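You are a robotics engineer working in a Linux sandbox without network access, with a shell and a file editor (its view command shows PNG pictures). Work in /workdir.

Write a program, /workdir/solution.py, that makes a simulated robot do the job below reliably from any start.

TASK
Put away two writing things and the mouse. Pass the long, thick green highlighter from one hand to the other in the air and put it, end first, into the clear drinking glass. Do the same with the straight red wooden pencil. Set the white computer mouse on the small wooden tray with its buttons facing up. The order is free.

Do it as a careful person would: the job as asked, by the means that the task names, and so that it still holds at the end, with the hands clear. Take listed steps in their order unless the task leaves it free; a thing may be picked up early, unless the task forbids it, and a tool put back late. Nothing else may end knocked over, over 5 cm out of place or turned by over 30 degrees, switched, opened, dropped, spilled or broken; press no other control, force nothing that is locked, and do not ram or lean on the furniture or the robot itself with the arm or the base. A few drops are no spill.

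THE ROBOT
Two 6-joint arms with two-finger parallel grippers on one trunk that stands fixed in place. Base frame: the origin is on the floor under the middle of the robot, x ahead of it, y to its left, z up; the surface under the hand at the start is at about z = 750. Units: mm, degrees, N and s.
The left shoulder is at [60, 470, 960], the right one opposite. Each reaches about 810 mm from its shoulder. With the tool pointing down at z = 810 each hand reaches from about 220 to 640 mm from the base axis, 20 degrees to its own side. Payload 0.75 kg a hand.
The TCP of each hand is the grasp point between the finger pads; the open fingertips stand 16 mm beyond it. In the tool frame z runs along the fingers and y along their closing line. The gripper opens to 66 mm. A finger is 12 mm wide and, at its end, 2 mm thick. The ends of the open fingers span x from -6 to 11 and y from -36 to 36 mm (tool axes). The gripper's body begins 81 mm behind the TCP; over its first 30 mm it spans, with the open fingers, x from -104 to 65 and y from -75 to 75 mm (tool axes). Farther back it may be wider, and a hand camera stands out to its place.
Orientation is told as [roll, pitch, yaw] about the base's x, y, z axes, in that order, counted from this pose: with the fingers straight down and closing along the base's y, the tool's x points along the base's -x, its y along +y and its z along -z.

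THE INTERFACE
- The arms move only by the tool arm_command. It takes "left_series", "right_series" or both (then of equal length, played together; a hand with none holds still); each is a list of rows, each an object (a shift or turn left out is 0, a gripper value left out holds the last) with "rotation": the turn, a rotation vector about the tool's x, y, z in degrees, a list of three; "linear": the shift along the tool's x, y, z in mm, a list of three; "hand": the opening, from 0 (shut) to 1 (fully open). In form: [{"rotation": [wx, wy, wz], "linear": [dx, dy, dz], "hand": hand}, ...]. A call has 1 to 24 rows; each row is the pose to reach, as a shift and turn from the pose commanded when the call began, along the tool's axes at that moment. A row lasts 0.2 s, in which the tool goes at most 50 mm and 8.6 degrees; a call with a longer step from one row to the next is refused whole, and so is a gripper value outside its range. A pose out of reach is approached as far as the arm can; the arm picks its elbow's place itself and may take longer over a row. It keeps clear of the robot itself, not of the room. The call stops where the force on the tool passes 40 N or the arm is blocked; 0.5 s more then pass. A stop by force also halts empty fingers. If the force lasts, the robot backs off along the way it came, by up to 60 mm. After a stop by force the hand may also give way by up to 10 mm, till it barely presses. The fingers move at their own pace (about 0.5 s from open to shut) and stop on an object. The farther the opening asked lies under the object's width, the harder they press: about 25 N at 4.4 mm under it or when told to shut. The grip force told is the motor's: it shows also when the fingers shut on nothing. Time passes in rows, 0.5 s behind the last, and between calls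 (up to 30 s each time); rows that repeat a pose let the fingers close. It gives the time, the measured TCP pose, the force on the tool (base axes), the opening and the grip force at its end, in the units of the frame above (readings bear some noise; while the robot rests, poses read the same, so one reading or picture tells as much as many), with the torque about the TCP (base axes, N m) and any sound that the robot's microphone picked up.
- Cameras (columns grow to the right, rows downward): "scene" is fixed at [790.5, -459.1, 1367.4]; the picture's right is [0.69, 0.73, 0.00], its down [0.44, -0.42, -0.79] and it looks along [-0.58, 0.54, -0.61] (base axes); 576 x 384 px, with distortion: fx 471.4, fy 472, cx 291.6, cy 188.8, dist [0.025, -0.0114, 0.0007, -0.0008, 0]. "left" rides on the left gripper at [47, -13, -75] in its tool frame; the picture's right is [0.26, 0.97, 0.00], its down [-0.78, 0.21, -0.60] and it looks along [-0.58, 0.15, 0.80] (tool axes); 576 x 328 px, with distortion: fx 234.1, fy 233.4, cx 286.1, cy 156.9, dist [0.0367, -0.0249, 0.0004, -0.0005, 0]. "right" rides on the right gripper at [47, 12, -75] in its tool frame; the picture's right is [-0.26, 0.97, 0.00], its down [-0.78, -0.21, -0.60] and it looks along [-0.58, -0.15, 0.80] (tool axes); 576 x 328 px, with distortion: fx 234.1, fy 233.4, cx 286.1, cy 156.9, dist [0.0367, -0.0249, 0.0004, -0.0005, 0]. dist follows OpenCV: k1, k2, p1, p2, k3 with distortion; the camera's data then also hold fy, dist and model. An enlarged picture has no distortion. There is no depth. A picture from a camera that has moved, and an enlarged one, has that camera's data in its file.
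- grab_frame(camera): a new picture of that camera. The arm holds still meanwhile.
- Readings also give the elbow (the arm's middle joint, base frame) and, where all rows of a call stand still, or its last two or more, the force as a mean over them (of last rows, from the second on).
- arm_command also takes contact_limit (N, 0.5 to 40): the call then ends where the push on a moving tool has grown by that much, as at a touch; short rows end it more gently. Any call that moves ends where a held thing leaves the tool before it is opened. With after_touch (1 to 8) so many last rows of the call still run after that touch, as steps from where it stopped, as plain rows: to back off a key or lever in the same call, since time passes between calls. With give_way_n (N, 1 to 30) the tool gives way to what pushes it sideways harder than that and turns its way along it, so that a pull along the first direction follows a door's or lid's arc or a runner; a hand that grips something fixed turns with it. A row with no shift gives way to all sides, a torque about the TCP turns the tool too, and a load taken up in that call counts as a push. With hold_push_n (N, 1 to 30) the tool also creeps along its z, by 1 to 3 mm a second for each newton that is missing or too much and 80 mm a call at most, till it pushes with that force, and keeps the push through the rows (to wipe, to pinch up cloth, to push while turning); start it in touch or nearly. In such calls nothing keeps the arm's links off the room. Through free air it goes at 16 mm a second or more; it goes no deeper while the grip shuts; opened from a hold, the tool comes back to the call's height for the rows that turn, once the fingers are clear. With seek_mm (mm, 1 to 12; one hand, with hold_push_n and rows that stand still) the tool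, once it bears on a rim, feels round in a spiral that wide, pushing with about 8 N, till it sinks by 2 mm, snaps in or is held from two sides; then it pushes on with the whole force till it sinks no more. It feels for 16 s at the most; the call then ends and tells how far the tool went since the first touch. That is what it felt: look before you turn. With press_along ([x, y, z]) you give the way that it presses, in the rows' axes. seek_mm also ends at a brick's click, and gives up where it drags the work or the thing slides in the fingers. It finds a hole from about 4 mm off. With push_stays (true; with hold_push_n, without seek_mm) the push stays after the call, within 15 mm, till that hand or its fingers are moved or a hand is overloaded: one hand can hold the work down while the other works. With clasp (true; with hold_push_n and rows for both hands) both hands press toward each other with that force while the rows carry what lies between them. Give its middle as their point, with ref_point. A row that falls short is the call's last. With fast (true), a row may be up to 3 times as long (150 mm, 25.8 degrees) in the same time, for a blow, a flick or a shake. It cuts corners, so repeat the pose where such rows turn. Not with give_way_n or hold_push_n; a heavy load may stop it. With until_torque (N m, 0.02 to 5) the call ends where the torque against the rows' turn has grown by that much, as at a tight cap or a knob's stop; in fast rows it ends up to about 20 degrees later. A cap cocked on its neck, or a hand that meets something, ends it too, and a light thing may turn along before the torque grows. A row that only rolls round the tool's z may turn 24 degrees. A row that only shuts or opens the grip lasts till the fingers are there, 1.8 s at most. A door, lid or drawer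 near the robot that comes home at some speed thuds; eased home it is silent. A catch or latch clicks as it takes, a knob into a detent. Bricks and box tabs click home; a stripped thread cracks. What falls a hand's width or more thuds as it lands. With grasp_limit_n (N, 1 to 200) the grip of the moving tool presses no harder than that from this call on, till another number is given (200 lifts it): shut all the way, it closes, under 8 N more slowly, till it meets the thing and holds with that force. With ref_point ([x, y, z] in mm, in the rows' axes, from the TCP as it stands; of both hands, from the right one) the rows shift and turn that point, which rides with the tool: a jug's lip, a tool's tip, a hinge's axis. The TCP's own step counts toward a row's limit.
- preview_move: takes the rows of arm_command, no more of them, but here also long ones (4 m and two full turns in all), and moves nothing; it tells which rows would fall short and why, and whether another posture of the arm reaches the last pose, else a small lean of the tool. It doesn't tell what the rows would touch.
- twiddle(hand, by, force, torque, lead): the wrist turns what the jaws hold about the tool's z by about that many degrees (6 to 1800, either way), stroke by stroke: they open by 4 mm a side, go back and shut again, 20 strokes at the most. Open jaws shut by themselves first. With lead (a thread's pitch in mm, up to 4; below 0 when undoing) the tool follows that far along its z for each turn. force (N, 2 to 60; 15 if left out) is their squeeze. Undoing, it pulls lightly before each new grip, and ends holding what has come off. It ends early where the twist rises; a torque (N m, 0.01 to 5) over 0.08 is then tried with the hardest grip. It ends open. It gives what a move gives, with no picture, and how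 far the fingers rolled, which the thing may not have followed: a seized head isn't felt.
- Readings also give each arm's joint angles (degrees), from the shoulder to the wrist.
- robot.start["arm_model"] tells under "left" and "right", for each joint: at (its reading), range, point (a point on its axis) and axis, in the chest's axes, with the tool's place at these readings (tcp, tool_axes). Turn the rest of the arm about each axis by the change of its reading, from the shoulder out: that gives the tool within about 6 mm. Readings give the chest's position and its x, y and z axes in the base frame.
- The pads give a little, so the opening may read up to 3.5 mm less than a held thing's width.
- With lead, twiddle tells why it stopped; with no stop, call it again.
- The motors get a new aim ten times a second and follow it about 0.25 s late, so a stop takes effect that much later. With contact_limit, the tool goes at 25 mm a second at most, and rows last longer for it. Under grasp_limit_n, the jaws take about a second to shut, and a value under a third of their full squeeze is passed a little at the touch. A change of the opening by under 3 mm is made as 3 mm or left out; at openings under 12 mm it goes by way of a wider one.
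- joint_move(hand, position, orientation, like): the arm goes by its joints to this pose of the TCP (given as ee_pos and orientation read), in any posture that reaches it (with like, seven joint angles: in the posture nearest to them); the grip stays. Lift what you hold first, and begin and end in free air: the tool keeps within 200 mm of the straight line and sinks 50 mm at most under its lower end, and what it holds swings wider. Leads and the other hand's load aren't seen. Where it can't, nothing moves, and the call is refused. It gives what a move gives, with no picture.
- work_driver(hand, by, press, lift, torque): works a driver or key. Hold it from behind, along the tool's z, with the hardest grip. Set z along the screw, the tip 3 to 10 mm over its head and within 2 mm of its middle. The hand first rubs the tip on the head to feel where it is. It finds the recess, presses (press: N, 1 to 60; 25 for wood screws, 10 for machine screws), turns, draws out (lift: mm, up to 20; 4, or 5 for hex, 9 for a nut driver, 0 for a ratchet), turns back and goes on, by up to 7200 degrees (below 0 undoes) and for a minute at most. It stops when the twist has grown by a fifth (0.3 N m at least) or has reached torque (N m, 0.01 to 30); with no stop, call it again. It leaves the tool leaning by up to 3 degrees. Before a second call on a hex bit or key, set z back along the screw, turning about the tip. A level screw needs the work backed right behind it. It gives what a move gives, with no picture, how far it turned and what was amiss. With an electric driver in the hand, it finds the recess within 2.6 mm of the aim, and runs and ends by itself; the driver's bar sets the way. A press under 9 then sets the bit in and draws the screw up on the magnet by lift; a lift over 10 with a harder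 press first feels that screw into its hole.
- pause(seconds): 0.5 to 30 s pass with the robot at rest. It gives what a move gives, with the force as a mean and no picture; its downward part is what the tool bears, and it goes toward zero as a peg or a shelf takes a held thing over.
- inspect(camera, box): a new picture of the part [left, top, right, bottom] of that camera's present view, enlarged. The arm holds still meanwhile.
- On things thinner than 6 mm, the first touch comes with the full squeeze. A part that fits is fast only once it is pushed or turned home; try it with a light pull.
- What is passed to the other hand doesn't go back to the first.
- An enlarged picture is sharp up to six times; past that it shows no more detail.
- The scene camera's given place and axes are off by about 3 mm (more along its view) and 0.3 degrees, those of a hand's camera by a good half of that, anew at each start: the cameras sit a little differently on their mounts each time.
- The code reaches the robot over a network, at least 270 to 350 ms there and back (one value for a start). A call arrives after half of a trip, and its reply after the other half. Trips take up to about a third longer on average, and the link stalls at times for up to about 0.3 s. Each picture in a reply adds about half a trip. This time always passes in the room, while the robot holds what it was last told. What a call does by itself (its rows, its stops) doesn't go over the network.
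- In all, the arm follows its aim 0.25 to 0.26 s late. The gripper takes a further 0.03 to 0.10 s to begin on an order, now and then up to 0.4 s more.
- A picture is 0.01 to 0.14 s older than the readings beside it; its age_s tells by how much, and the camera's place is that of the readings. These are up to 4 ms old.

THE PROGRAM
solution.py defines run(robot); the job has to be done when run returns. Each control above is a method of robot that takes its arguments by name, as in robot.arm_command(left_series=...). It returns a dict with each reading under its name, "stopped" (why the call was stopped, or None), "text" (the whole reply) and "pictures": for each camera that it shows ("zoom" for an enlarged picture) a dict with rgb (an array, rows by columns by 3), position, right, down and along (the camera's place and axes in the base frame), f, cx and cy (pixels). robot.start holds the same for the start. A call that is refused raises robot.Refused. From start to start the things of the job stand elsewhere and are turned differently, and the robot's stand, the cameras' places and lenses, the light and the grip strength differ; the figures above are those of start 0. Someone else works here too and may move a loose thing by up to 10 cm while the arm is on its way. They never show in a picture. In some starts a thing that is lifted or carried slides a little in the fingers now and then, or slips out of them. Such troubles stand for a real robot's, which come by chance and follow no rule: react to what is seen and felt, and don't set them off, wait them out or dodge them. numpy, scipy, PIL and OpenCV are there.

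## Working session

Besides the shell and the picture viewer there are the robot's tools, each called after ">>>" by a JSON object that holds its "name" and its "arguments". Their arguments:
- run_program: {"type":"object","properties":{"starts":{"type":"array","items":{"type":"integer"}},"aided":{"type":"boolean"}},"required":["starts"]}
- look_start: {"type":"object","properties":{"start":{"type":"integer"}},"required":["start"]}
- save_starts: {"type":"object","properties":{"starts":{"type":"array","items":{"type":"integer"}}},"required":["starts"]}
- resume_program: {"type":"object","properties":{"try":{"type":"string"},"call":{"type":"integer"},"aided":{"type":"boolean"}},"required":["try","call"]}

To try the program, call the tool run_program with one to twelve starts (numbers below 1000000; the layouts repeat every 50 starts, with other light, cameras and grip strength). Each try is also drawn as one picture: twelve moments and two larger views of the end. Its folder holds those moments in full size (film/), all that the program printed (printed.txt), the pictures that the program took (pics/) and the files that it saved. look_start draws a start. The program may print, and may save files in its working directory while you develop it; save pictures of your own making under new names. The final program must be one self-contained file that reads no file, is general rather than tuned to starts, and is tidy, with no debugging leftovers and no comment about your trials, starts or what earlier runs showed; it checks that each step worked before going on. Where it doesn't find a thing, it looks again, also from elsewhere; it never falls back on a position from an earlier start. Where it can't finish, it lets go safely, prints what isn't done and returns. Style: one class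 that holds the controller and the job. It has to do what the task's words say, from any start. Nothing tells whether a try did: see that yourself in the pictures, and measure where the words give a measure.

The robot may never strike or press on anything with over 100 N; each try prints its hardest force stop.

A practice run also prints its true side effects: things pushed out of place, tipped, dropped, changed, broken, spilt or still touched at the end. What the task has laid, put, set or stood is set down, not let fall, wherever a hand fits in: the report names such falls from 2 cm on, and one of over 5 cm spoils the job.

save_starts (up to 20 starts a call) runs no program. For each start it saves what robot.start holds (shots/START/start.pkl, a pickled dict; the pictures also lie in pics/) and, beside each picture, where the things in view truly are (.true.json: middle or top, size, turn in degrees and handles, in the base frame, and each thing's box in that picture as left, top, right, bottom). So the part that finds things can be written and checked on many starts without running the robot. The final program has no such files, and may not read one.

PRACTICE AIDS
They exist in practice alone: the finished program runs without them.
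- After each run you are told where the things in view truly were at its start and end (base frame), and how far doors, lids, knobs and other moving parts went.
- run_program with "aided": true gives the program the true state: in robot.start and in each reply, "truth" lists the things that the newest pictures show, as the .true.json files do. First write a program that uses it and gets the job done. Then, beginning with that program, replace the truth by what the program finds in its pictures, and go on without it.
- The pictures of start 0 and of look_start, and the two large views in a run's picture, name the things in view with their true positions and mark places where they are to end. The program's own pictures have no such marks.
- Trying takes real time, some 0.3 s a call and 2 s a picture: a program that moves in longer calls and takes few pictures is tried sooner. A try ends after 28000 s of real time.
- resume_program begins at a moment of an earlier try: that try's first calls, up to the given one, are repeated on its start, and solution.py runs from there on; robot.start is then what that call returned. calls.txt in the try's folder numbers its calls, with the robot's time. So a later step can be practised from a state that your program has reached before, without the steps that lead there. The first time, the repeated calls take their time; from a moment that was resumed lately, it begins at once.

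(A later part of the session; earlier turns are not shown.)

>>> {"name": "run_program", "arguments": {"starts": [224,210,111,177,115,157,171,216,154,203,170,228]}}

```text
start 224: the program ran to its end; ended at 505 s after 245 calls; force stops 0; side effects: none; picture: runs/028_start224/film.png
truly, at the start (base frame, mm): highlighter middle [378.0, 132.0, 758.0], turned -99.0 degrees; drinking glass middle [451.0, -45.0, 796.0], turned 93.0 degrees; pencil middle [249.0, 202.0, 754.0], turned -135.0 degrees; computer mouse middle [266.0, -76.0, 761.0], turned -171.0 degrees; wooden tray middle [263.0, -221.0, 756.0], turned -28.0 degrees; main mouse button middle [285.0, -106.0, 761.0], slid to -0.0 (shut 0.0, open 1.0); scroll wheel middle [271.0, -104.0, 763.0], turned to -0.0 degrees (shut 0.0, open 360.0); menu mouse button middle [258.0, -110.0, 761.0], slid to -0.0 (shut 0.0, open 1.0); sponge middle [540.0, -300.0, 766.0]; patch lead plug middle [481.0, 207.0, 755.0], turned -11.0 degrees; cassette middle [515.0, 100.0, 756.0], turned -87.0 degrees; recorder stop key middle [555.0, 226.0, 806.0], slid to -0.0 (shut 0.0, open 3.0); rechargeable battery middle [650.0, -90.0, 757.0], turned -90.0 degrees; recorder forward key middle [555.0, 253.0, 806.0], slid to -0.0 (shut 0.0, open 3.0); rechargeable battery middle [650.0, -60.0, 757.0], turned -90.0 degrees; recorder rewind key middle [555.0, 280.0, 806.0], slid to -0.0 (shut 0.0, open 3.0)
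truly, at the end (base frame, mm): highlighter middle [460.0, -59.0, 820.0], turned -65.0 degrees; drinking glass middle [451.0, -45.0, 796.0], turned 93.0 degrees; pencil middle [453.0, -71.0, 833.0], turned -63.0 degrees; computer mouse middle [263.0, -222.0, 768.0], turned -118.0 degrees; wooden tray middle [263.0, -222.0, 756.0], turned -28.0 degrees; menu mouse button middle [285.0, -250.0, 769.0], slid to -0.0 (shut 0.0, open 1.0); main mouse button middle [298.0, -226.0, 769.0], slid to -0.0 (shut 0.0, open 1.0); sponge middle [540.0, -300.0, 766.0]
truly, parts that move: main mouse button slides from 0 (shut) to 1 (open) mm: -0 at the start, -0 to -0 on the way, -0 at the end; scroll wheel turns from 0 (shut) to 360 (open) degrees: -0 at the start, -0 to -0 on the way, -0 at the end; menu mouse button slides from 0 (shut) to 1 (open) mm: -0 at the start, -0 to -0 on the way, -0 at the end; recorder stop key slides from 0 (shut) to 3 (open) mm: -0 at the start, -0 to -0 on the way, -0 at the end; recorder forward key slides from 0 (shut) to 3 (open) mm: -0 at the start, -0 to -0 on the way, -0 at the end; recorder rewind key slides from 0 (shut) to 3 (open) mm: -0 at the start, -0 to -0 on the way, -0 at the end; recorder record key slides from 0 (shut) to 3 (open) mm: -0 at the start, -0 to -0 on the way, -0 at the end; recorder play key slides from 0 (shut) to 3 (open) mm: -0 at the start, -0 to -0 on the way, -0 at the end
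All three things are put away.

start 210: the program ran to its end; ended at 556 s after 284 calls; force stops 4, the hardest at 40 N; side effects: none; picture: runs/028_start210/film.png
truly, at the start (base frame, mm): highlighter middle [520.0, 218.0, 758.0], turned 113.0 degrees; drinking glass middle [569.0, -147.0, 796.0], turned 179.0 degrees; pencil middle [355.0, 113.0, 754.0], turned -149.0 degrees; computer mouse middle [441.0, -30.0, 761.0], turned -72.0 degrees; wooden tray middle [456.0, -230.0, 756.0], turned -79.0 degrees; main mouse button middle [468.0, -7.0, 761.0], slid to -0.0 (shut 0.0, open 1.0); menu mouse button middle [476.0, -33.0, 761.0], slid to -0.0 (shut 0.0, open 1.0); patch lead plug middle [581.0, 207.0, 755.0], turned -11.0 degrees; cassette middle [615.0, 100.0, 756.0], turned -87.0 degrees; recorder stop key middle [655.0, 226.0, 806.0], slid to -0.0 (shut 0.0, open 3.0); recorder forward key middle [655.0, 253.0, 806.0], slid to -0.0 (shut 0.0, open 3.0); recorder rewind key middle [655.0, 280.0, 806.0], slid to -0.0 (shut 0.0, open 3.0); recorder play key middle [655.0, 307.0, 806.0], slid to -0.0 (shut 0.0, open 3.0); patch lead middle [593.0, 329.0, 753.0]; sponge middle [640.0, -300.0, 766.0]
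truly, at the end (base frame, mm): highlighter middle [555.0, -140.0, 819.0], turned -27.0 degrees; drinking glass middle [569.0, -147.0, 796.0], turned 179.0 degrees; pencil middle [582.0, -167.0, 832.0], turned 101.0 degrees; computer mouse middle [464.0, -227.0, 768.0], turned 10.0 degrees; wooden tray middle [463.0, -227.0, 756.0], turned -79.0 degrees; main mouse button middle [445.0, -196.0, 770.0], slid to -0.0 (shut 0.0, open 1.0); scroll wheel middle [459.0, -199.0, 772.0], turned to 0.0 degrees (shut 0.0, open 360.0)
truly, parts that move: main mouse button slides from 0 (shut) to 1 (open) mm: -0 at the start, -0 to -0 on the way, -0 at the end; menu mouse button slides from 0 (shut) to 1 (open) mm: -0 at the start, -0 to -0 on the way, -0 at the end; recorder stop key slides from 0 (shut) to 3 (open) mm: -0 at the start, -0 to -0 on the way, -0 at the end; recorder forward key slides from 0 (shut) to 3 (open) mm: -0 at the start, -0 to -0 on the way, -0 at the end; recorder rewind key slides from 0 (shut) to 3 (open) mm: -0 at the start, -0 to -0 on the way, -0 at the end; recorder play key slides from 0 (shut) to 3 (open) mm: -0 at the start, -0 to -0 on the way, -0 at the end; scroll wheel turns from 0 (shut) to 360 (open) degrees: -0 at the start, -0 to -0 on the way, 0 at the end; recorder record key slides from 0 (shut) to 3 (open) mm: -0 at the start, -0 to -0 on the way, -0 at the end
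the highlighter is not where it was expected
the left arm fell short of its aim: stopped in row 5 (left hand): the force on the tool passed its limit at 40 N (the readings are from after the stop); the commanded pose is now the measured one
the left arm fell short of its aim: stopped in row 5 (left hand): the force on the tool passed its limit at 40 N (the readings are from after the stop); the commanded pose is now the measured one
the left arm fell short of its aim: stopped in row 4 (left hand): the force on the tool passed its limit at 40 N (the readings are from after the stop); the commanded pose is now the measured one
the left arm fell short of its aim: stopped in row 4 (left hand): the force on the tool passed its limit at 40 N (the readings are from after the stop); the commanded pose is now the measured one
All three things are put away.

start 111: the program ran to its end; ended at 419 s after 206 calls; force stops 0; side effects: none; picture: runs/028_start111/film.png
truly, at the start (base frame, mm): highlighter middle [443.0, 318.0, 758.0], turned -131.0 degrees; drinking glass middle [486.0, -229.0, 796.0], turned -177.0 degrees; pencil middle [291.0, 179.0, 754.0], turned 101.0 degrees; computer mouse middle [371.0, 1.0, 761.0], turned -20.0 degrees; wooden tray middle [324.0, -243.0, 756.0], turned -37.0 degrees; main mouse button middle [370.0, 36.0, 761.0], slid to -0.0 (shut 0.0, open 1.0); scroll wheel middle [381.0, 27.0, 763.0], turned to -0.0 degrees (shut 0.0, open 360.0); menu mouse button middle [395.0, 27.0, 761.0], slid to -0.0 (shut 0.0, open 1.0); cassette middle [565.0, 150.0, 756.0], turned -87.0 degrees; patch lead plug middle [531.0, 257.0, 755.0], turned -11.0 degrees; sponge middle [590.0, -250.0, 766.0]; recorder stop key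 middle [605.0, 276.0, 806.0], slid to -0.0 (shut 0.0, open 3.0); recorder forward key middle [605.0, 303.0, 806.0], slid to -0.0 (shut 0.0, open 3.0); recorder rewind key middle [605.0, 330.0, 806.0], slid to -0.0 (shut 0.0, open 3.0); recorder play key middle [605.0, 357.0, 806.0], slid to -0.0 (shut 0.0, open 3.0); patch lead middle [543.0, 379.0, 753.0]
truly, at the end (base frame, mm): highlighter middle [486.0, -244.0, 819.0], turned -93.0 degrees; drinking glass middle [486.0, -229.0, 796.0], turned -177.0 degrees; pencil middle [491.0, -205.0, 831.0], turned -124.0 degrees; computer mouse middle [324.0, -244.0, 768.0], turned -127.0 degrees; wooden tray middle [323.0, -244.0, 756.0], turned -37.0 degrees; menu mouse button middle [342.0, -274.0, 770.0], slid to -0.0 (shut 0.0, open 1.0); scroll wheel middle [347.0, -261.0, 772.0], turned to -0.0 degrees (shut 0.0, open 360.0); main mouse button middle [358.0, -253.0, 769.0], slid to -0.0 (shut 0.0, open 1.0); patch lead middle [543.0, 379.0, 753.0]
truly, parts that move: main mouse button slides from 0 (shut) to 1 (open) mm: -0 at the start, -0 to -0 on the way, -0 at the end; scroll wheel turns from 0 (shut) to 360 (open) degrees: -0 at the start, -0 to -0 on the way, -0 at the end; menu mouse button slides from 0 (shut) to 1 (open) mm: -0 at the start, -0 to -0 on the way, -0 at the end; recorder stop key slides from 0 (shut) to 3 (open) mm: -0 at the start, -0 to -0 on the way, -0 at the end; recorder forward key slides from 0 (shut) to 3 (open) mm: -0 at the start, -0 to -0 on the way, -0 at the end; recorder rewind key slides from 0 (shut) to 3 (open) mm: -0 at the start, -0 to -0 on the way, -0 at the end; recorder play key slides from 0 (shut) to 3 (open) mm: -0 at the start, -0 to -0 on the way, -0 at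 the end; recorder record key slides from 0 (shut) to 3 (open) mm: -0 at the start, -0 to -0 on the way, -0 at the end
All three things are put away.

start 177: the program ran to its end; ended at 518 s after 261 calls; force stops 0; side effects: none; picture: runs/028_start177/film.png
truly, at the start (base frame, mm): highlighter middle [487.0, 197.0, 758.0], turned -87.0 degrees; drinking glass middle [526.0, -110.0, 796.0], turned -1.0 degrees; pencil middle [377.0, 292.0, 754.0], turned 40.0 degrees; computer mouse middle [377.0, 78.0, 761.0], turned -107.0 degrees; wooden tray middle [373.0, -119.0, 756.0], turned -131.0 degrees; menu mouse button middle [404.0, 56.0, 761.0], slid to -0.0 (shut 0.0, open 1.0); scroll wheel middle [404.0, 70.0, 763.0], turned to -0.0 degrees (shut 0.0, open 360.0); main mouse button middle [412.0, 81.0, 761.0], slid to -0.0 (shut 0.0, open 1.0); sponge middle [640.0, -200.0, 766.0]
truly, at the end (base frame, mm): highlighter middle [519.0, -105.0, 816.0], turned 158.0 degrees; drinking glass middle [526.0, -110.0, 796.0], turned -1.0 degrees; pencil middle [502.0, -111.0, 832.0], turned -21.0 degrees; computer mouse middle [374.0, -120.0, 768.0], turned 139.0 degrees; wooden tray middle [374.0, -120.0, 756.0], turned -131.0 degrees; main mouse button middle [362.0, -153.0, 769.0], slid to -0.0 (shut 0.0, open 1.0)
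truly, parts that move: menu mouse button slides from 0 (shut) to 1 (open) mm: -0 at the start, -0 to -0 on the way, -0 at the end; scroll wheel turns from 0 (shut) to 360 (open) degrees: -0 at the start, -0 to -0 on the way, -0 at the end; main mouse button slides from 0 (shut) to 1 (open) mm: -0 at the start, -0 to -0 on the way, -0 at the end; recorder record key slides from 0 (shut) to 3 (open) mm: -0 at the start, -0 to -0 on the way, -0 at the end; recorder stop key slides from 0 (shut) to 3 (open) mm: -0 at the start, -0 to -0 on the way, -0 at the end; recorder forward key slides from 0 (shut) to 3 (open) mm: -0 at the start, -0 to -0 on the way, -0 at the end; recorder rewind key slides from 0 (shut) to 3 (open) mm: -0 at the start, -0 to -0 on the way, -0 at the end; recorder play key slides from 0 (shut) to 3 (open) mm: -0 at the start, -0 to -0 on the way, -0 at the end
the highlighter is not where it was expected
All three things are put away.

start 115: the program ran to its end; ended at 420 s after 213 calls; force stops 0; side effects: none; picture: runs/028_start115/film.png
truly, at the start (base frame, mm): highlighter middle [453.0, 250.0, 758.0], turned -4.0 degrees; drinking glass middle [493.0, -58.0, 796.0], turned -58.0 degrees; pencil middle [320.0, 114.0, 754.0], turned -115.0 degrees; computer mouse middle [310.0, -48.0, 761.0], turned 115.0 degrees; wooden tray middle [400.0, -291.0, 756.0], turned -74.0 degrees; main mouse button middle [286.0, -74.0, 761.0], slid to -0.0 (shut 0.0, open 1.0); menu mouse button middle [275.0, -50.0, 761.0], slid to -0.0 (shut 0.0, open 1.0); patch lead plug middle [531.0, 207.0, 755.0], turned -11.0 degrees; recorder stop key middle [605.0, 226.0, 806.0], slid to -0.0 (shut 0.0, open 3.0); cassette middle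 [565.0, 100.0, 756.0], turned -87.0 degrees; recorder forward key middle [605.0, 253.0, 806.0], slid to -0.0 (shut 0.0, open 3.0); recorder rewind key middle [605.0, 280.0, 806.0], slid to -0.0 (shut 0.0, open 3.0); sponge middle [590.0, -300.0, 766.0]; recorder play key middle [605.0, 307.0, 806.0], slid to -0.0 (shut 0.0, open 3.0); patch lead middle [543.0, 329.0, 753.0]; recorder record key middle [605.0, 334.0, 806.0], slid to -0.0 (shut 0.0, open 3.0)
truly, at the end (base frame, mm): highlighter middle [488.0, -52.0, 816.0], turned 118.0 degrees; drinking glass middle [493.0, -58.0, 796.0], turned -58.0 degrees; pencil middle [513.0, -74.0, 833.0], turned -63.0 degrees; computer mouse middle [402.0, -290.0, 768.0], turned -163.0 degrees; wooden tray middle [402.0, -290.0, 756.0], turned -74.0 degrees; menu mouse button middle [399.0, -325.0, 769.0], slid to -0.0 (shut 0.0, open 1.0); main mouse button middle [424.0, -318.0, 769.0], slid to -0.0 (shut 0.0, open 1.0); patch lead middle [543.0, 329.0, 753.0]
truly, parts that move: main mouse button slides from 0 (shut) to 1 (open) mm: -0 at the start, -0 to -0 on the way, -0 at the end; menu mouse button slides from 0 (shut) to 1 (open) mm: -0 at the start, -0 to -0 on the way, -0 at the end; recorder stop key slides from 0 (shut) to 3 (open) mm: -0 at the start, -0 to -0 on the way, -0 at the end; recorder forward key slides from 0 (shut) to 3 (open) mm: -0 at the start, -0 to -0 on the way, -0 at the end; recorder rewind key slides from 0 (shut) to 3 (open) mm: -0 at the start, -0 to -0 on the way, -0 at the end; recorder play key slides from 0 (shut) to 3 (open) mm: -0 at the start, -0 to -0 on the way, -0 at the end; recorder record key slides from 0 (shut) to 3 (open) mm: -0 at the start, -0 to -0 on the way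, -0 at the end; recorder lid turns from 0 (shut) to 95 (open) degrees: -0 at the start, -0 to -0 on the way, -0 at the end
All three things are put away.

start 157: the program ran to its end; ended at 494 s after 265 calls; force stops 0; side effects: none; picture: runs/028_start157/film.png
truly, at the start (base frame, mm): highlighter middle [491.0, 195.0, 758.0], turned 151.0 degrees; drinking glass middle [552.0, 0.0, 796.0], turned -20.0 degrees; pencil middle [391.0, 166.0, 754.0], turned 91.0 degrees; computer mouse middle [418.0, -76.0, 761.0], turned 91.0 degrees; wooden tray middle [411.0, -230.0, 756.0], turned -52.0 degrees; main mouse button middle [386.0, -90.0, 761.0], slid to -0.0 (shut 0.0, open 1.0); menu mouse button middle [385.0, -64.0, 761.0], slid to -0.0 (shut 0.0, open 1.0)
truly, at the end (base frame, mm): highlighter middle [537.0, -3.0, 819.0], turned 6.0 degrees; drinking glass middle [552.0, 0.0, 796.0], turned -20.0 degrees; pencil middle [564.0, -21.0, 831.0], turned 97.0 degrees; computer mouse middle [411.0, -230.0, 768.0], turned 38.0 degrees; wooden tray middle [411.0, -230.0, 756.0], turned -52.0 degrees; main mouse button middle [380.0, -212.0, 770.0], slid to -0.0 (shut 0.0, open 1.0); scroll wheel middle [393.0, -208.0, 771.0], turned to -0.0 degrees (shut 0.0, open 360.0); menu mouse button middle [401.0, -196.0, 769.0], slid to -0.0 (shut 0.0, open 1.0)
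truly, parts that move: main mouse button slides from 0 (shut) to 1 (open) mm: -0 at the start, -0 to -0 on the way, -0 at the end; menu mouse button slides from 0 (shut) to 1 (open) mm: -0 at the start, -0 to -0 on the way, -0 at the end; recorder stop key slides from 0 (shut) to 3 (open) mm: -0 at the start, -0 to -0 on the way, -0 at the end; recorder forward key slides from 0 (shut) to 3 (open) mm: -0 at the start, -0 to -0 on the way, -0 at the end; recorder rewind key slides from 0 (shut) to 3 (open) mm: -0 at the start, -0 to -0 on the way, -0 at the end; recorder play key slides from 0 (shut) to 3 (open) mm: -0 at the start, -0 to -0 on the way, -0 at the end; scroll wheel turns from 0 (shut) to 360 (open) degrees: -0 at the start, -0 to -0 on the way, -0 at the end; recorder record key slides from 0 (shut) to 3 (open) mm: -0 at the start, -0 to -0 on the way, -0 at the end
the pencil is not where it was expected
All three things are put away.

start 171: the program ran to its end; ended at 592 s after 303 calls; force stops 0; side effects: none; picture: runs/028_start171/film.png
truly, at the start (base frame, mm): highlighter middle [375.0, 181.0, 758.0], turned 96.0 degrees; drinking glass middle [486.0, 5.0, 796.0], turned -12.0 degrees; pencil middle [316.0, 203.0, 754.0], turned -101.0 degrees; computer mouse middle [291.0, -14.0, 761.0], turned 13.0 degrees; wooden tray middle [460.0, -198.0, 756.0], turned -42.0 degrees; menu mouse button middle [297.0, 21.0, 761.0], slid to -0.0 (shut 0.0, open 1.0); main mouse button middle [271.0, 15.0, 761.0], slid to -0.0 (shut 0.0, open 1.0); patch lead plug middle [531.0, 257.0, 755.0], turned -11.0 degrees; cassette middle [565.0, 150.0, 756.0], turned -87.0 degrees; recorder stop key middle [605.0, 276.0, 806.0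], slid to -0.0 (shut 0.0, open 3.0); sponge middle [590.0, -250.0, 766.0]; recorder forward key middle [605.0, 303.0, 806.0], slid to -0.0 (shut 0.0, open 3.0); recorder rewind key middle [605.0, 330.0, 806.0], slid to -0.0 (shut 0.0, open 3.0); recorder play key middle [605.0, 357.0, 806.0], slid to -0.0 (shut 0.0, open 3.0); patch lead middle [543.0, 379.0, 753.0]; recorder record key middle [605.0, 384.0, 806.0], slid to -0.0 (shut 0.0, open 3.0)
truly, at the end (base frame, mm): highlighter middle [471.0, 13.0, 820.0], turned -6.0 degrees; drinking glass middle [486.0, 5.0, 796.0], turned -12.0 degrees; pencil middle [463.0, 2.0, 830.0], turned -5.0 degrees; computer mouse middle [461.0, -197.0, 768.0], turned 48.0 degrees; wooden tray middle [460.0, -198.0, 756.0], turned -42.0 degrees; main mouse button middle [427.0, -185.0, 770.0], slid to -0.0 (shut 0.0, open 1.0); scroll wheel middle [440.0, -178.0, 771.0], turned to -0.0 degrees (shut 0.0, open 360.0)
truly, parts that move: menu mouse button slides from 0 (shut) to 1 (open) mm: -0 at the start, -0 to -0 on the way, -0 at the end; main mouse button slides from 0 (shut) to 1 (open) mm: -0 at the start, -0 to -0 on the way, -0 at the end; recorder stop key slides from 0 (shut) to 3 (open) mm: -0 at the start, -0 to -0 on the way, -0 at the end; recorder forward key slides from 0 (shut) to 3 (open) mm: -0 at the start, -0 to -0 on the way, -0 at the end; recorder rewind key slides from 0 (shut) to 3 (open) mm: -0 at the start, -0 to -0 on the way, -0 at the end; recorder play key slides from 0 (shut) to 3 (open) mm: -0 at the start, -0 to -0 on the way, -0 at the end; recorder record key slides from 0 (shut) to 3 (open) mm: -0 at the start, -0 to -0 on the way, -0 at the end; scroll wheel turns from 0 (shut) to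 360 (open) degrees: -0 at the start, -0 to -0 on the way, -0 at the end
the highlighter is not where it was expected
the highlighter is not where it was expected
the highlighter is not where it was expected
the highlighter is not where it was expected
the highlighter is not where it was expected
the highlighter is not where it was expected
the highlighter is not where it was expected
All three things are put away.

start 216: the program ran to its end; ended at 443 s after 213 calls; force stops 0; side effects: none; picture: runs/028_start216/film.png
truly, at the start (base frame, mm): highlighter middle [457.0, 36.0, 758.0], turned -149.0 degrees; drinking glass middle [460.0, -91.0, 796.0], turned 88.0 degrees; pencil middle [295.0, 133.0, 754.0], turned 91.0 degrees; computer mouse middle [282.0, -77.0, 761.0], turned -162.0 degrees; wooden tray middle [390.0, -228.0, 756.0], turned 80.0 degrees; patch lead plug middle [531.0, 207.0, 755.0], turned -11.0 degrees; scroll wheel middle [290.0, -104.0, 763.0], turned to -0.0 degrees (shut 0.0, open 360.0); main mouse button middle [305.0, -104.0, 761.0], slid to -0.0 (shut 0.0, open 1.0); cassette middle [565.0, 100.0, 756.0], turned -87.0 degrees; menu mouse button middle [279.0, -112.0, 761.0], slid to -0.0 (shut 0.0, open 1.0); recorder stop key middle [605.0, 226.0, 806.0], slid to -0.0 (shut 0.0, open 3.0); recorder forward key middle [605.0, 253.0, 806.0], slid to -0.0 (shut 0.0, open 3.0); recorder rewind key middle [605.0, 280.0, 806.0], slid to -0.0 (shut 0.0, open 3.0); recorder play key middle [605.0, 307.0, 806.0], slid to -0.0 (shut 0.0, open 3.0); patch lead middle [543.0, 329.0, 753.0]; recorder record key middle [605.0, 334.0, 806.0], slid to -0.0 (shut 0.0, open 3.0)
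truly, at the end (base frame, mm): highlighter middle [475.0, -90.0, 819.0], turned 4.0 degrees; drinking glass middle [460.0, -91.0, 796.0], turned 88.0 degrees; pencil middle [435.0, -88.0, 832.0], turned -32.0 degrees; computer mouse middle [389.0, -227.0, 769.0], turned 169.0 degrees; wooden tray middle [389.0, -228.0, 756.0], turned 80.0 degrees; scroll wheel middle [384.0, -255.0, 771.0], turned to -0.0 degrees (shut 0.0, open 360.0); main mouse button middle [396.0, -262.0, 768.0], slid to -0.0 (shut 0.0, open 1.0); menu mouse button middle [370.0, -257.0, 769.0], slid to -0.0 (shut 0.0, open 1.0); sponge middle [590.0, -300.0, 766.0]; rechargeable battery middle [700.0, -90.0, 757.0], turned -90.0 degrees; cassette middle [565.0, 100.0, 756.0], turned -87.0 degrees; rechargeable battery middle [700.0, -60.0, 757.0], turned -90.0 degrees; rechargeable battery middle [700.0, -30.0, 757.0], turned -90.0 degrees; rechargeable battery middle [700.0, 0.0, 757.0], turned -90.0 degrees; right spring contact middle [785.0, -174.0, 776.0], slid to -0.0 (shut 0.0, open 3.0); patch lead middle [543.0, 329.0, 753.0]
truly, parts that move: scroll wheel turns from 0 (shut) to 360 (open) degrees: -0 at the start, -0 to -0 on the way, -0 at the end; main mouse button slides from 0 (shut) to 1 (open) mm: -0 at the start, -0 to -0 on the way, -0 at the end; menu mouse button slides from 0 (shut) to 1 (open) mm: -0 at the start, -0 to -0 on the way, -0 at the end; recorder stop key slides from 0 (shut) to 3 (open) mm: -0 at the start, -0 to -0 on the way, -0 at the end; recorder forward key slides from 0 (shut) to 3 (open) mm: -0 at the start, -0 to -0 on the way, -0 at the end; recorder rewind key slides from 0 (shut) to 3 (open) mm: -0 at the start, -0 to -0 on the way, -0 at the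 end; recorder play key slides from 0 (shut) to 3 (open) mm: -0 at the start, -0 to -0 on the way, -0 at the end; recorder record key slides from 0 (shut) to 3 (open) mm: -0 at the start, -0 to -0 on the way, -0 at the end
All three things are put away.

start 154: the program ran to its end; ended at 496 s after 246 calls; force stops 0; side effects: none; picture: runs/028_start154/film.png
truly, at the start (base frame, mm): highlighter middle [468.0, 123.0, 758.0], turned 59.0 degrees; drinking glass middle [512.0, -99.0, 796.0], turned 110.0 degrees; pencil middle [408.0, 163.0, 754.0], turned -90.0 degrees; computer mouse middle [299.0, 16.0, 761.0], turned 68.0 degrees; wooden tray middle [329.0, -159.0, 756.0], turned -43.0 degrees; menu mouse button middle [274.0, 40.0, 761.0], slid to -0.0 (shut 0.0, open 1.0); scroll wheel middle [273.0, 26.0, 763.0], turned to -0.0 degrees (shut 0.0, open 360.0); main mouse button middle [264.0, 16.0, 761.0], slid to -0.0 (shut 0.0, open 1.0); cassette middle [565.0, 150.0, 756.0], turned -87.0 degrees
truly, at the end (base frame, mm): highlighter middle [506.0, -94.0, 816.0], turned 152.0 degrees; drinking glass middle [512.0, -99.0, 796.0], turned 110.0 degrees; pencil middle [528.0, -119.0, 832.0], turned -28.0 degrees; computer mouse middle [329.0, -160.0, 768.0], turned 47.0 degrees; wooden tray middle [328.0, -160.0, 756.0], turned -42.0 degrees; main mouse button middle [295.0, -148.0, 770.0], slid to -0.0 (shut 0.0, open 1.0); scroll wheel middle [308.0, -141.0, 771.0], turned to -0.0 degrees (shut 0.0, open 360.0)
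truly, parts that move: menu mouse button slides from 0 (shut) to 1 (open) mm: -0 at the start, -0 to -0 on the way, -0 at the end; scroll wheel turns from 0 (shut) to 360 (open) degrees: -0 at the start, -0 to -0 on the way, -0 at the end; main mouse button slides from 0 (shut) to 1 (open) mm: -0 at the start, -0 to -0 on the way, -0 at the end; recorder record key slides from 0 (shut) to 3 (open) mm: -0 at the start, -0 to -0 on the way, -0 at the end; recorder play key slides from 0 (shut) to 3 (open) mm: -0 at the start, -0 to -0 on the way, -0 at the end; recorder rewind key slides from 0 (shut) to 3 (open) mm: -0 at the start, -0 to -0 on the way, -0 at the end; recorder forward key slides from 0 (shut) to 3 (open) mm: -0 at the start, -0 to -0 on the way, -0 at the end; recorder stop key slides from 0 (shut) to 3 (open) mm: -0 at the start, -0 to -0 on the way, -0 at the end
the mouse has left the right hand
the mouse is not seen at the tray
All three things are put away.

start 203: the program ran to its end; ended at 423 s after 217 calls; force stops 0; side effects: none; picture: runs/028_start203/film.png
truly, at the start (base frame, mm): highlighter middle [529.0, 159.0, 758.0], turned -67.0 degrees; drinking glass middle [566.0, -43.0, 796.0], turned -140.0 degrees; pencil middle [437.0, 98.0, 754.0], turned 114.0 degrees; computer mouse middle [369.0, -75.0, 761.0], turned 12.0 degrees; wooden tray middle [424.0, -246.0, 756.0], turned -162.0 degrees; menu mouse button middle [375.0, -40.0, 761.0], slid to -0.0 (shut 0.0, open 1.0); main mouse button middle [349.0, -46.0, 761.0], slid to -0.0 (shut 0.0, open 1.0); scroll wheel middle [363.0, -48.0, 763.0], turned to -0.0 degrees (shut 0.0, open 360.0); patch lead plug middle [581.0, 207.0, 755.0], turned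 -11.0 degrees; cassette middle [615.0, 100.0, 756.0], turned -87.0 degrees; recorder stop key middle [655.0, 226.0, 806.0], slid to -0.0 (shut 0.0, open 3.0); recorder forward key middle [655.0, 253.0, 806.0], slid to -0.0 (shut 0.0, open 3.0); recorder rewind key middle [655.0, 280.0, 806.0], slid to -0.0 (shut 0.0, open 3.0); patch lead middle [593.0, 329.0, 753.0]; recorder play key middle [655.0, 307.0, 806.0], slid to -0.0 (shut 0.0, open 3.0); recorder record key middle [655.0, 334.0, 806.0], slid to -0.0 (shut 0.0, open 3.0)
truly, at the end (base frame, mm): highlighter middle [569.0, -58.0, 819.0], turned -95.0 degrees; drinking glass middle [566.0, -43.0, 796.0], turned -140.0 degrees; pencil middle [555.0, -65.0, 832.0], turned 85.0 degrees; computer mouse middle [426.0, -245.0, 767.0], turned -72.0 degrees; wooden tray middle [425.0, -246.0, 756.0], turned -162.0 degrees; menu mouse button middle [461.0, -248.0, 770.0], slid to -0.0 (shut 0.0, open 1.0); main mouse button middle [453.0, -222.0, 770.0], slid to -0.0 (shut 0.0, open 1.0); patch lead plug middle [597.0, 448.0, 755.0], turned -171.0 degrees
truly, parts that move: menu mouse button slides from 0 (shut) to 1 (open) mm: -0 at the start, -0 to -0 on the way, -0 at the end; main mouse button slides from 0 (shut) to 1 (open) mm: -0 at the start, -0 to -0 on the way, -0 at the end; scroll wheel turns from 0 (shut) to 360 (open) degrees: -0 at the start, -0 to -0 on the way, -0 at the end; recorder stop key slides from 0 (shut) to 3 (open) mm: -0 at the start, -0 to -0 on the way, -0 at the end; recorder forward key slides from 0 (shut) to 3 (open) mm: -0 at the start, -0 to -0 on the way, -0 at the end; recorder rewind key slides from 0 (shut) to 3 (open) mm: -0 at the start, -0 to -0 on the way, -0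 at the end; recorder play key slides from 0 (shut) to 3 (open) mm: -0 at the start, -0 to -0 on the way, -0 at the end; recorder record key slides from 0 (shut) to 3 (open) mm: -0 at the start, -0 to -0 on the way, -0 at the end
All three things are put away.

start 170: the program ran to its end; ended at 672 s after 328 calls; force stops 0; side effects: none; picture: runs/028_start170/film.png
truly, at the start (base frame, mm): highlighter middle [447.0, 237.0, 758.0], turned -27.0 degrees; drinking glass middle [471.0, -56.0, 796.0], turned 110.0 degrees; pencil middle [277.0, 283.0, 754.0], turned 104.0 degrees; computer mouse middle [361.0, -5.0, 761.0], turned 0.0 degrees; wooden tray middle [394.0, -281.0, 756.0], turned -160.0 degrees; scroll wheel middle [361.0, 23.0, 763.0], turned to -0.0 degrees (shut 0.0, open 360.0); main mouse button middle [347.0, 28.0, 761.0], slid to -0.0 (shut 0.0, open 1.0); menu mouse button middle [374.0, 28.0, 761.0], slid to -0.0 (shut 0.0, open 1.0); patch lead plug middle [531.0, 257.0, 755.0], turned -11.0 degrees; recorder stop key middle [605.0, 276.0, 806.0], slid to -0.0 (shut 0.0, open 3.0); recorder forward key middle [605.0, 303.0, 806.0], slid to -0.0 (shut 0.0, open 3.0); recorder rewind key middle [605.0, 330.0, 806.0], slid to -0.0 (shut 0.0, open 3.0); cassette middle [565.0, 150.0, 756.0], turned -87.0 degrees; recorder play key middle [605.0, 357.0, 806.0], slid to -0.0 (shut 0.0, open 3.0); recorder record key middle [605.0, 384.0, 806.0], slid to -0.0 (shut 0.0, open 3.0); patch lead middle [543.0, 379.0, 753.0]
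truly, at the end (base frame, mm): highlighter middle [483.0, -47.0, 819.0], turned 31.0 degrees; drinking glass middle [471.0, -56.0, 796.0], turned 110.0 degrees; pencil middle [447.0, -52.0, 831.0], turned -30.0 degrees; computer mouse middle [394.0, -281.0, 768.0], turned -71.0 degrees; wooden tray middle [394.0, -281.0, 756.0], turned -160.0 degrees; menu mouse button middle [430.0, -283.0, 770.0], slid to -0.0 (shut 0.0, open 1.0); main mouse button middle [421.0, -258.0, 769.0], slid to -0.0 (shut 0.0, open 1.0)
truly, parts that move: scroll wheel turns from 0 (shut) to 360 (open) degrees: -0 at the start, -0 to -0 on the way, -0 at the end; main mouse button slides from 0 (shut) to 1 (open) mm: -0 at the start, -0 to -0 on the way, -0 at the end; menu mouse button slides from 0 (shut) to 1 (open) mm: -0 at the start, -0 to -0 on the way, -0 at the end; recorder stop key slides from 0 (shut) to 3 (open) mm: -0 at the start, -0 to -0 on the way, -0 at the end; recorder forward key slides from 0 (shut) to 3 (open) mm: -0 at the start, -0 to -0 on the way, -0 at the end; recorder rewind key slides from 0 (shut) to 3 (open) mm: -0 at the start, -0 to -0 on the way, -0 at the end; recorder play key slides from 0 (shut) to 3 (open) mm: -0 at the start, -0 to -0 on the way, -0 at the end; recorder record key slides from 0 (shut) to 3 (open) mm: -0 at the start, -0 to -0 on the way, -0 at the end
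the glass is not where it was expected
the glass is not where it was expected
the glass is not where it was expected
the glass is not where it was expected
the glass is not where it was expected
the glass is not where it was expected
the glass is not where it was expected
All three things are put away.

start 228: the program ran to its end; ended at 463 s after 226 calls; force stops 0; side effects: none; picture: runs/028_start228/film.png
truly, at the start (base frame, mm): highlighter middle [435.0, 89.0, 758.0], turned -124.0 degrees; drinking glass middle [486.0, -246.0, 796.0], turned 92.0 degrees; pencil middle [300.0, 252.0, 754.0], turned -52.0 degrees; computer mouse middle [351.0, -67.0, 761.0], turned -28.0 degrees; wooden tray middle [308.0, -215.0, 756.0], turned 29.0 degrees; scroll wheel middle [364.0, -42.0, 763.0], turned to -0.0 degrees (shut 0.0, open 360.0); menu mouse button middle [378.0, -44.0, 761.0], slid to -0.0 (shut 0.0, open 1.0); main mouse button middle [354.0, -32.0, 761.0], slid to -0.0 (shut 0.0, open 1.0); sponge middle [590.0, -250.0, 766.0]; cassette middle [565.0, 150.0, 756.0], turned -87.0 degrees; patch lead plug middle [531.0, 257.0, 755.0], turned -11.0 degrees
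truly, at the end (base frame, mm): highlighter middle [475.0, -235.0, 819.0], turned 126.0 degrees; drinking glass middle [486.0, -246.0, 796.0], turned 92.0 degrees; pencil middle [506.0, -261.0, 833.0], turned -61.0 degrees; computer mouse middle [308.0, -214.0, 768.0], turned -60.0 degrees; wooden tray middle [308.0, -214.0, 756.0], turned 29.0 degrees; menu mouse button middle [343.0, -209.0, 769.0], slid to -0.0 (shut 0.0, open 1.0); scroll wheel middle [332.0, -200.0, 771.0], turned to -0.0 degrees (shut 0.0, open 360.0); patch lead plug middle [547.0, 498.0, 755.0], turned -171.0 degrees; patch lead middle [543.0, 379.0, 753.0]; recorder record key middle [605.0, 384.0, 806.0], slid to -0.0 (shut 0.0, open 3.0); main mouse button middle [330.0, -186.0, 769.0], slid to -0.0 (shut 0.0, open 1.0); recorder play key middle [605.0, 357.0, 806.0], slid to -0.0 (shut 0.0, open 3.0); recorder rewind key middle [605.0, 330.0, 806.0], slid to -0.0 (shut 0.0, open 3.0); usb stick middle [571.0, 583.0, 754.0], turned -70.0 degrees; recorder forward key middle [605.0, 303.0, 806.0], slid to -0.0 (shut 0.0, open 3.0)
truly, parts that move: scroll wheel turns from 0 (shut) to 360 (open) degrees: -0 at the start, -0 to -0 on the way, -0 at the end; menu mouse button slides from 0 (shut) to 1 (open) mm: -0 at the start, -0 to -0 on the way, -0 at the end; main mouse button slides from 0 (shut) to 1 (open) mm: -0 at the start, -0 to -0 on the way, -0 at the end; recorder record key slides from 0 (shut) to 3 (open) mm: -0 at the start, -0 to -0 on the way, -0 at the end; recorder play key slides from 0 (shut) to 3 (open) mm: -0 at the start, -0 to -0 on the way, -0 at the end; recorder rewind key slides from 0 (shut) to 3 (open) mm: -0 at the start, -0 to -0 on the way, -0 at the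 end; recorder forward key slides from 0 (shut) to 3 (open) mm: -0 at the start, -0 to -0 on the way, -0 at the end; recorder stop key slides from 0 (shut) to 3 (open) mm: -0 at the start, -0 to -0 on the way, -0 at the end
the pencil is not where it was expected
All three things are put away.
```

```bash
cd /workdir && grep -n "DONE put_mouse" runs/028_start210/dbg.txt; awk '/DONE put_mouse/{p=1} p' runs/028_start210/dbg.txt | head -75 | cut -c1-210
```

```text
79:[79 159s] DONE put_mouse [] cpu 3
308:[279 545s] DONE put_mouse [] cpu 4
[79 159s] DONE put_mouse [] cpu 3
[80 159s]   see scene sur 2 glas 1.00[-0.  -0.3 -0. ] mous 1.00[-0.1  0.9 -1.9] tray 1.00[-0.2 -0.2  0. ]
[80 159s] DONE find ['glass'] cpu 0
[81 159s]   see scene sur 0 high 0.99[-0.1 -0.   0. ] penc 0.72[ 0.1  0.1 -0. ]
[81 159s] DONE find ['highlighter'] cpu 0
[81 159s] DONE plan_grasp ['highlighter'] cpu 0
[83 169s] travel right [ 299.9 -470.  1080. ] miss [ 0.  -0.6  1.7] [0.2 0.1 0.1] q [ -1 -22 109   3  95  -1] w 60.8 F [1.8, 0.9, -7.6] cpu 0.1
[84 174s] travel left [513.  241.1 811. ] miss [ 0.2 -1.1 -1.3] [-0.1  0.2  0.4] q [ 27  42  76   0  65 -40] w 66.0 F [-19.6, 8.9, 1.2] cpu 0.1
[85 174s]   see left sur 0 high 0.00 REJ
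[87 176s]   see left sur 0 high 0.00 REJ
[88 178s]   !! verify [] the highlighter is not where it was expected
[88 178s]   !! pick ['highlighter', 'left'] the highlighter is not where it was expected
[89 181s] slide left [514.  238.9 864.9] miss [ 0.9 -1.2  1.2] [-0.1  0.3  0.4] q [ 27  37  72   0  73 -40] w 66.0 F [-3.3, 2.1, -9.3] cpu 0.0
[90 186s] travel left [ 299.9  470.  1080. ] miss [-0.3  1.2  1.7] [ 0.3 -0.2 -0.1] q [ -1 -22 108   1  96   0] w 66.0 F [0.5, -1.6, -10.0] cpu 0.0
[90 186s] DONE recover ['highlighter'] cpu 0
[91 186s]   see scene sur 0 glas 0.99[ 0.1  0.  -0. ] mous 1.00[ 0.   0.  -0.1] tray 1.00[-0. -0.  0.]
[91 186s] DONE find ['glass'] cpu 0
[92 186s]   see scene sur 0 high 0.00 REJ penc 0.73[ 0.1  0.1 -0. ]
[94 186s]   adopt highlighter scene True  [468.  278.  758.5] sup 0.99 (array([469.6, 275.2, 758.5]), [-0.44, 0.9, -0.0])
[94 186s] DONE find ['highlighter'] cpu 1
[94 186s] DONE plan_grasp ['highlighter'] cpu 0
[96 195s] travel left [459.9 294.9 811. ] miss [ 2.2 -1.7  1.3] [-0.6 -0.3  0.4] q [ 24  30  97   0  54 -40] w 66.0 F [-12.3, 6.0, 3.6] cpu 0.0
[97 195s]   see left sur 1 high 0.99[-1.5  0.3 -0. ]
[98 197s] grip left 31 -> 31.0 0.2
[99 200s] slide left [461.  294.1 788. ] miss [ 0.4 -0.5 -1. ] [-0.2 -0.2  0.1] q [ 24  33  98   0  51 -40] w 31.0 F [3.5, -1.9, 5.1] cpu 0.0
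[100 200s]   see left sur 0 high 0.99[-0.3  0.1  0. ]
[102 205s] slide left [461.2 293.9 771. ] miss [ 0.9 -0.3  0.1] [-0.2 -0.2  0.1] q [ 24  35  98   0  49 -40] w 31.0 F [13.7, -6.4, -6.9] cpu 0.0
[103 205s]   see left sur 0 high 0.98[-0.1  0.1 -0.1]
[104 208s] slide left [461.3 293.8 763.5] miss [ 2.9 -0.7  4.4] [-0.6 -0.6  0.1] q [ 23  35  98   0  48 -40] w 31.5 F [-16.2, 8.4, 12.5] cpu 0.0
[106 211s] grip left 0 -> 15.7 33.0
[106 211s]   attach highlighter left [-19.    0.    9.9] [1.0, -0.0, -0.01]
[108 214s]   see left sur 1 high 0.99[-1.4 -0.5 -0. ]
[108 214s]      held high [-20.5  -0.5   9.9] ang -0.4 
[108 214s] DONE pick ['highlighter', 'left'] cpu 1
[108 214s] DONE plan_meeting ['highlighter'] cpu 0
[109 216s] grip right 66.0 -> 65.8 0.1
[110 220s] travel left [410.9  41.5 881.9] miss [-0.1 -1.8 -1.9] [ 0.3 -0.2 -0.2] q [ 64  35  86 -54  52   8] w 15.7 F [-7.9, 17.3, 2.0] cpu 0.1
[111 220s]   see left sur 0 high 1.00[ 0.4  0.1 -0.4]
[111 220s]      held high [-20.   -0.3   9.5] ang -0.6 
[112 220s]   see scene sur 3 high 1.00[-0.9 -0.8  1. ] mous 1.00[ 0.1 -0.2  0. ] penc 0.77[ 0.2 -0.2 -0. ] tray 1.00[ 0.1 -0.2  0. ]
[112 220s]      held high [-19.9  -0.3   9.2] ang -0.9 
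[114 232s] travel right [446.2 -69.8 904.8] miss [ 0.   0.9 -1. ] [-0.1 -0.3 -0.3] q [ 27  51  59  62  88 123] w 65.8 F [-16.7, -10.3, 2.2] cpu 0.1
[115 232s]   see right sur 1 high 0.99[ 0.1 -1.8 -0.3] penc 0.80[-0.2 -1.2 -0.3] tray 1.00[-0.1 -1.1 -0.4]
[115 232s]      held high [-19.9  -0.3   8.5] ang -1.6 
[116 232s]   see left sur 1 high 1.00[-0.1  0.1  0.7]
[116 232s]      held high [-19.9  -0.1   9.3] ang -0.9 
[117 236s] slide right [430.1 -49.3 889.8] miss [0.2 1.1 0.3] [-0.1 -0.  -0.5] q [ 30  51  61  63  84 122] w 65.8 F [20.4, 10.8, -5.1] cpu 0.0
[118 236s]   see right sur 0 high 0.98[ 0.   0.2 -0.2] penc 0.84[ 0.1  0.2 -0.1]
[118 236s]      held high [-20.   -0.1   9.3] ang -1.3 
[119 236s]   see left sur 1 high 1.00[-0.1  0.1  0.2]
[119 236s]      held high [-20.1  -0.    9.5] ang -0.7 
[122 243s] slide right [419.2 -34.4 878.6] miss [-0.4 -0.6  0.6] [-0.1 -0.2 -0.1] q [ 32  51  62  63  82 122] w 65.8 F [21.2, 13.0, -6.7] cpu 0.0
[123 243s]   see right sur 0 high 0.97[-0.1  0.1 -0.2] penc 0.86[-0.   0.1 -0.1]
[123 243s]      held high [-20.2   0.    9.5] ang -1.3 
[124 243s]   see left sur 1 high 1.00[0.  0.  0.1]
[124 243s]      held high [-20.2   0.1   9.6] ang -0.6 
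[125 246s] slide right [419.4 -34.4 878.1] miss [ 0.1  0.2 -0.4] [-0.1 -0.1 -0.5] q [ 32  51  62  63  82 122] w 65.8 F [-17.1, -11.8, 3.3] cpu 0.0
[127 250s] grip right 0 -> 14.6 32.7
[127 250s]   attach highlighter right [34.2 -0.  36.6] [0.71, 0.0, 0.7]
[128 252s] grip left 45 -> 44.6 0.1
[129 255s] slide left [371.7  36.5 919.5] miss [-2.1 -0.3  0.8] [ 0.1 -0.1 -0.1] q [ 68  29  88 -52  57   8] w 44.6 F [7.7, -17.7, -5.7] cpu 0.0
[130 255s]   see left sur 4 high 0.99[ 0.9 -0.4  0. ] mous 0.82[-1.1  0.5 -1.6] tray 1.00[-1.1  0.4 -1.5]
[130 255s]      held high [34.9  0.4 37.9] ang 45.1 
[131 255s]   see right sur 3 high 0.86[-0.6 -0.4 -0.8] penc 0.82[-0.  -0.1 -0.4]
[131 255s]      held high [34.3  0.  37.1] ang 44.9 
[133 264s] travel left [ 299.9  470.  1080. ] miss [-0.7 -0.6  1.1] [-0.1 -0.3  0.2] q [  0 -22 108   0  95   0] w 44.6 F [-0.6, -0.4, -10.5] cpu 0.1
[133 264s] DONE hand_over ['highlighter'] cpu 3
[135 275s] travel right [ 516.  -114.6  981.7] miss [-0.5  1.8 -3.5] [-0.1  0.6  0. ] q [ 55  43  61 -62  81  99] w 14.6 F [0.5, 1.8, 5.1] cpu 0.2
[136 277s] grip left 66.0 -> 65.6 0.0
[138 285s] travel left [ 522.6   88.6 1017.9] miss [-1.8 -1.4 -1.8] [0.2 0.2 0.1] q [ 32  32  59  28  65 -50] w 65.6 F [-21.7, 14.1, -7.1] cpu 0.1
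[139 285s]   see left sur 1 glas 0.71[-0.8  0.4  0. ] high 0.96[-2.   0.9  0.3] mous 0.82[-0.7 -0.6 -0.2] tray 1.00[-0.8 -0.6 -0.2]
[139 285s]      held high [33.2 -0.1 38.3] ang 44.8 
[140 285s]   see scene sur 5 glas 1.00[-1.  -0.2 -0. ] high 0.99[-0.8  0.7  0.4] mous 1.00[-0.1 -0.1 -0. ] tray 1.00[-0.1 -0.1 -0. ]
[140 285s]      held high [33.3 -0.2 37.3] ang 44.7 
[142 290s] slide right [ 521. -118.  962.] miss [0.7 0.7 1.6] [-0.  -0.1 -0. ] q [ 54  44  63 -64  80 102] w 14.6 F [-5.4, -9.8, -3.1] cpu 0.0
```

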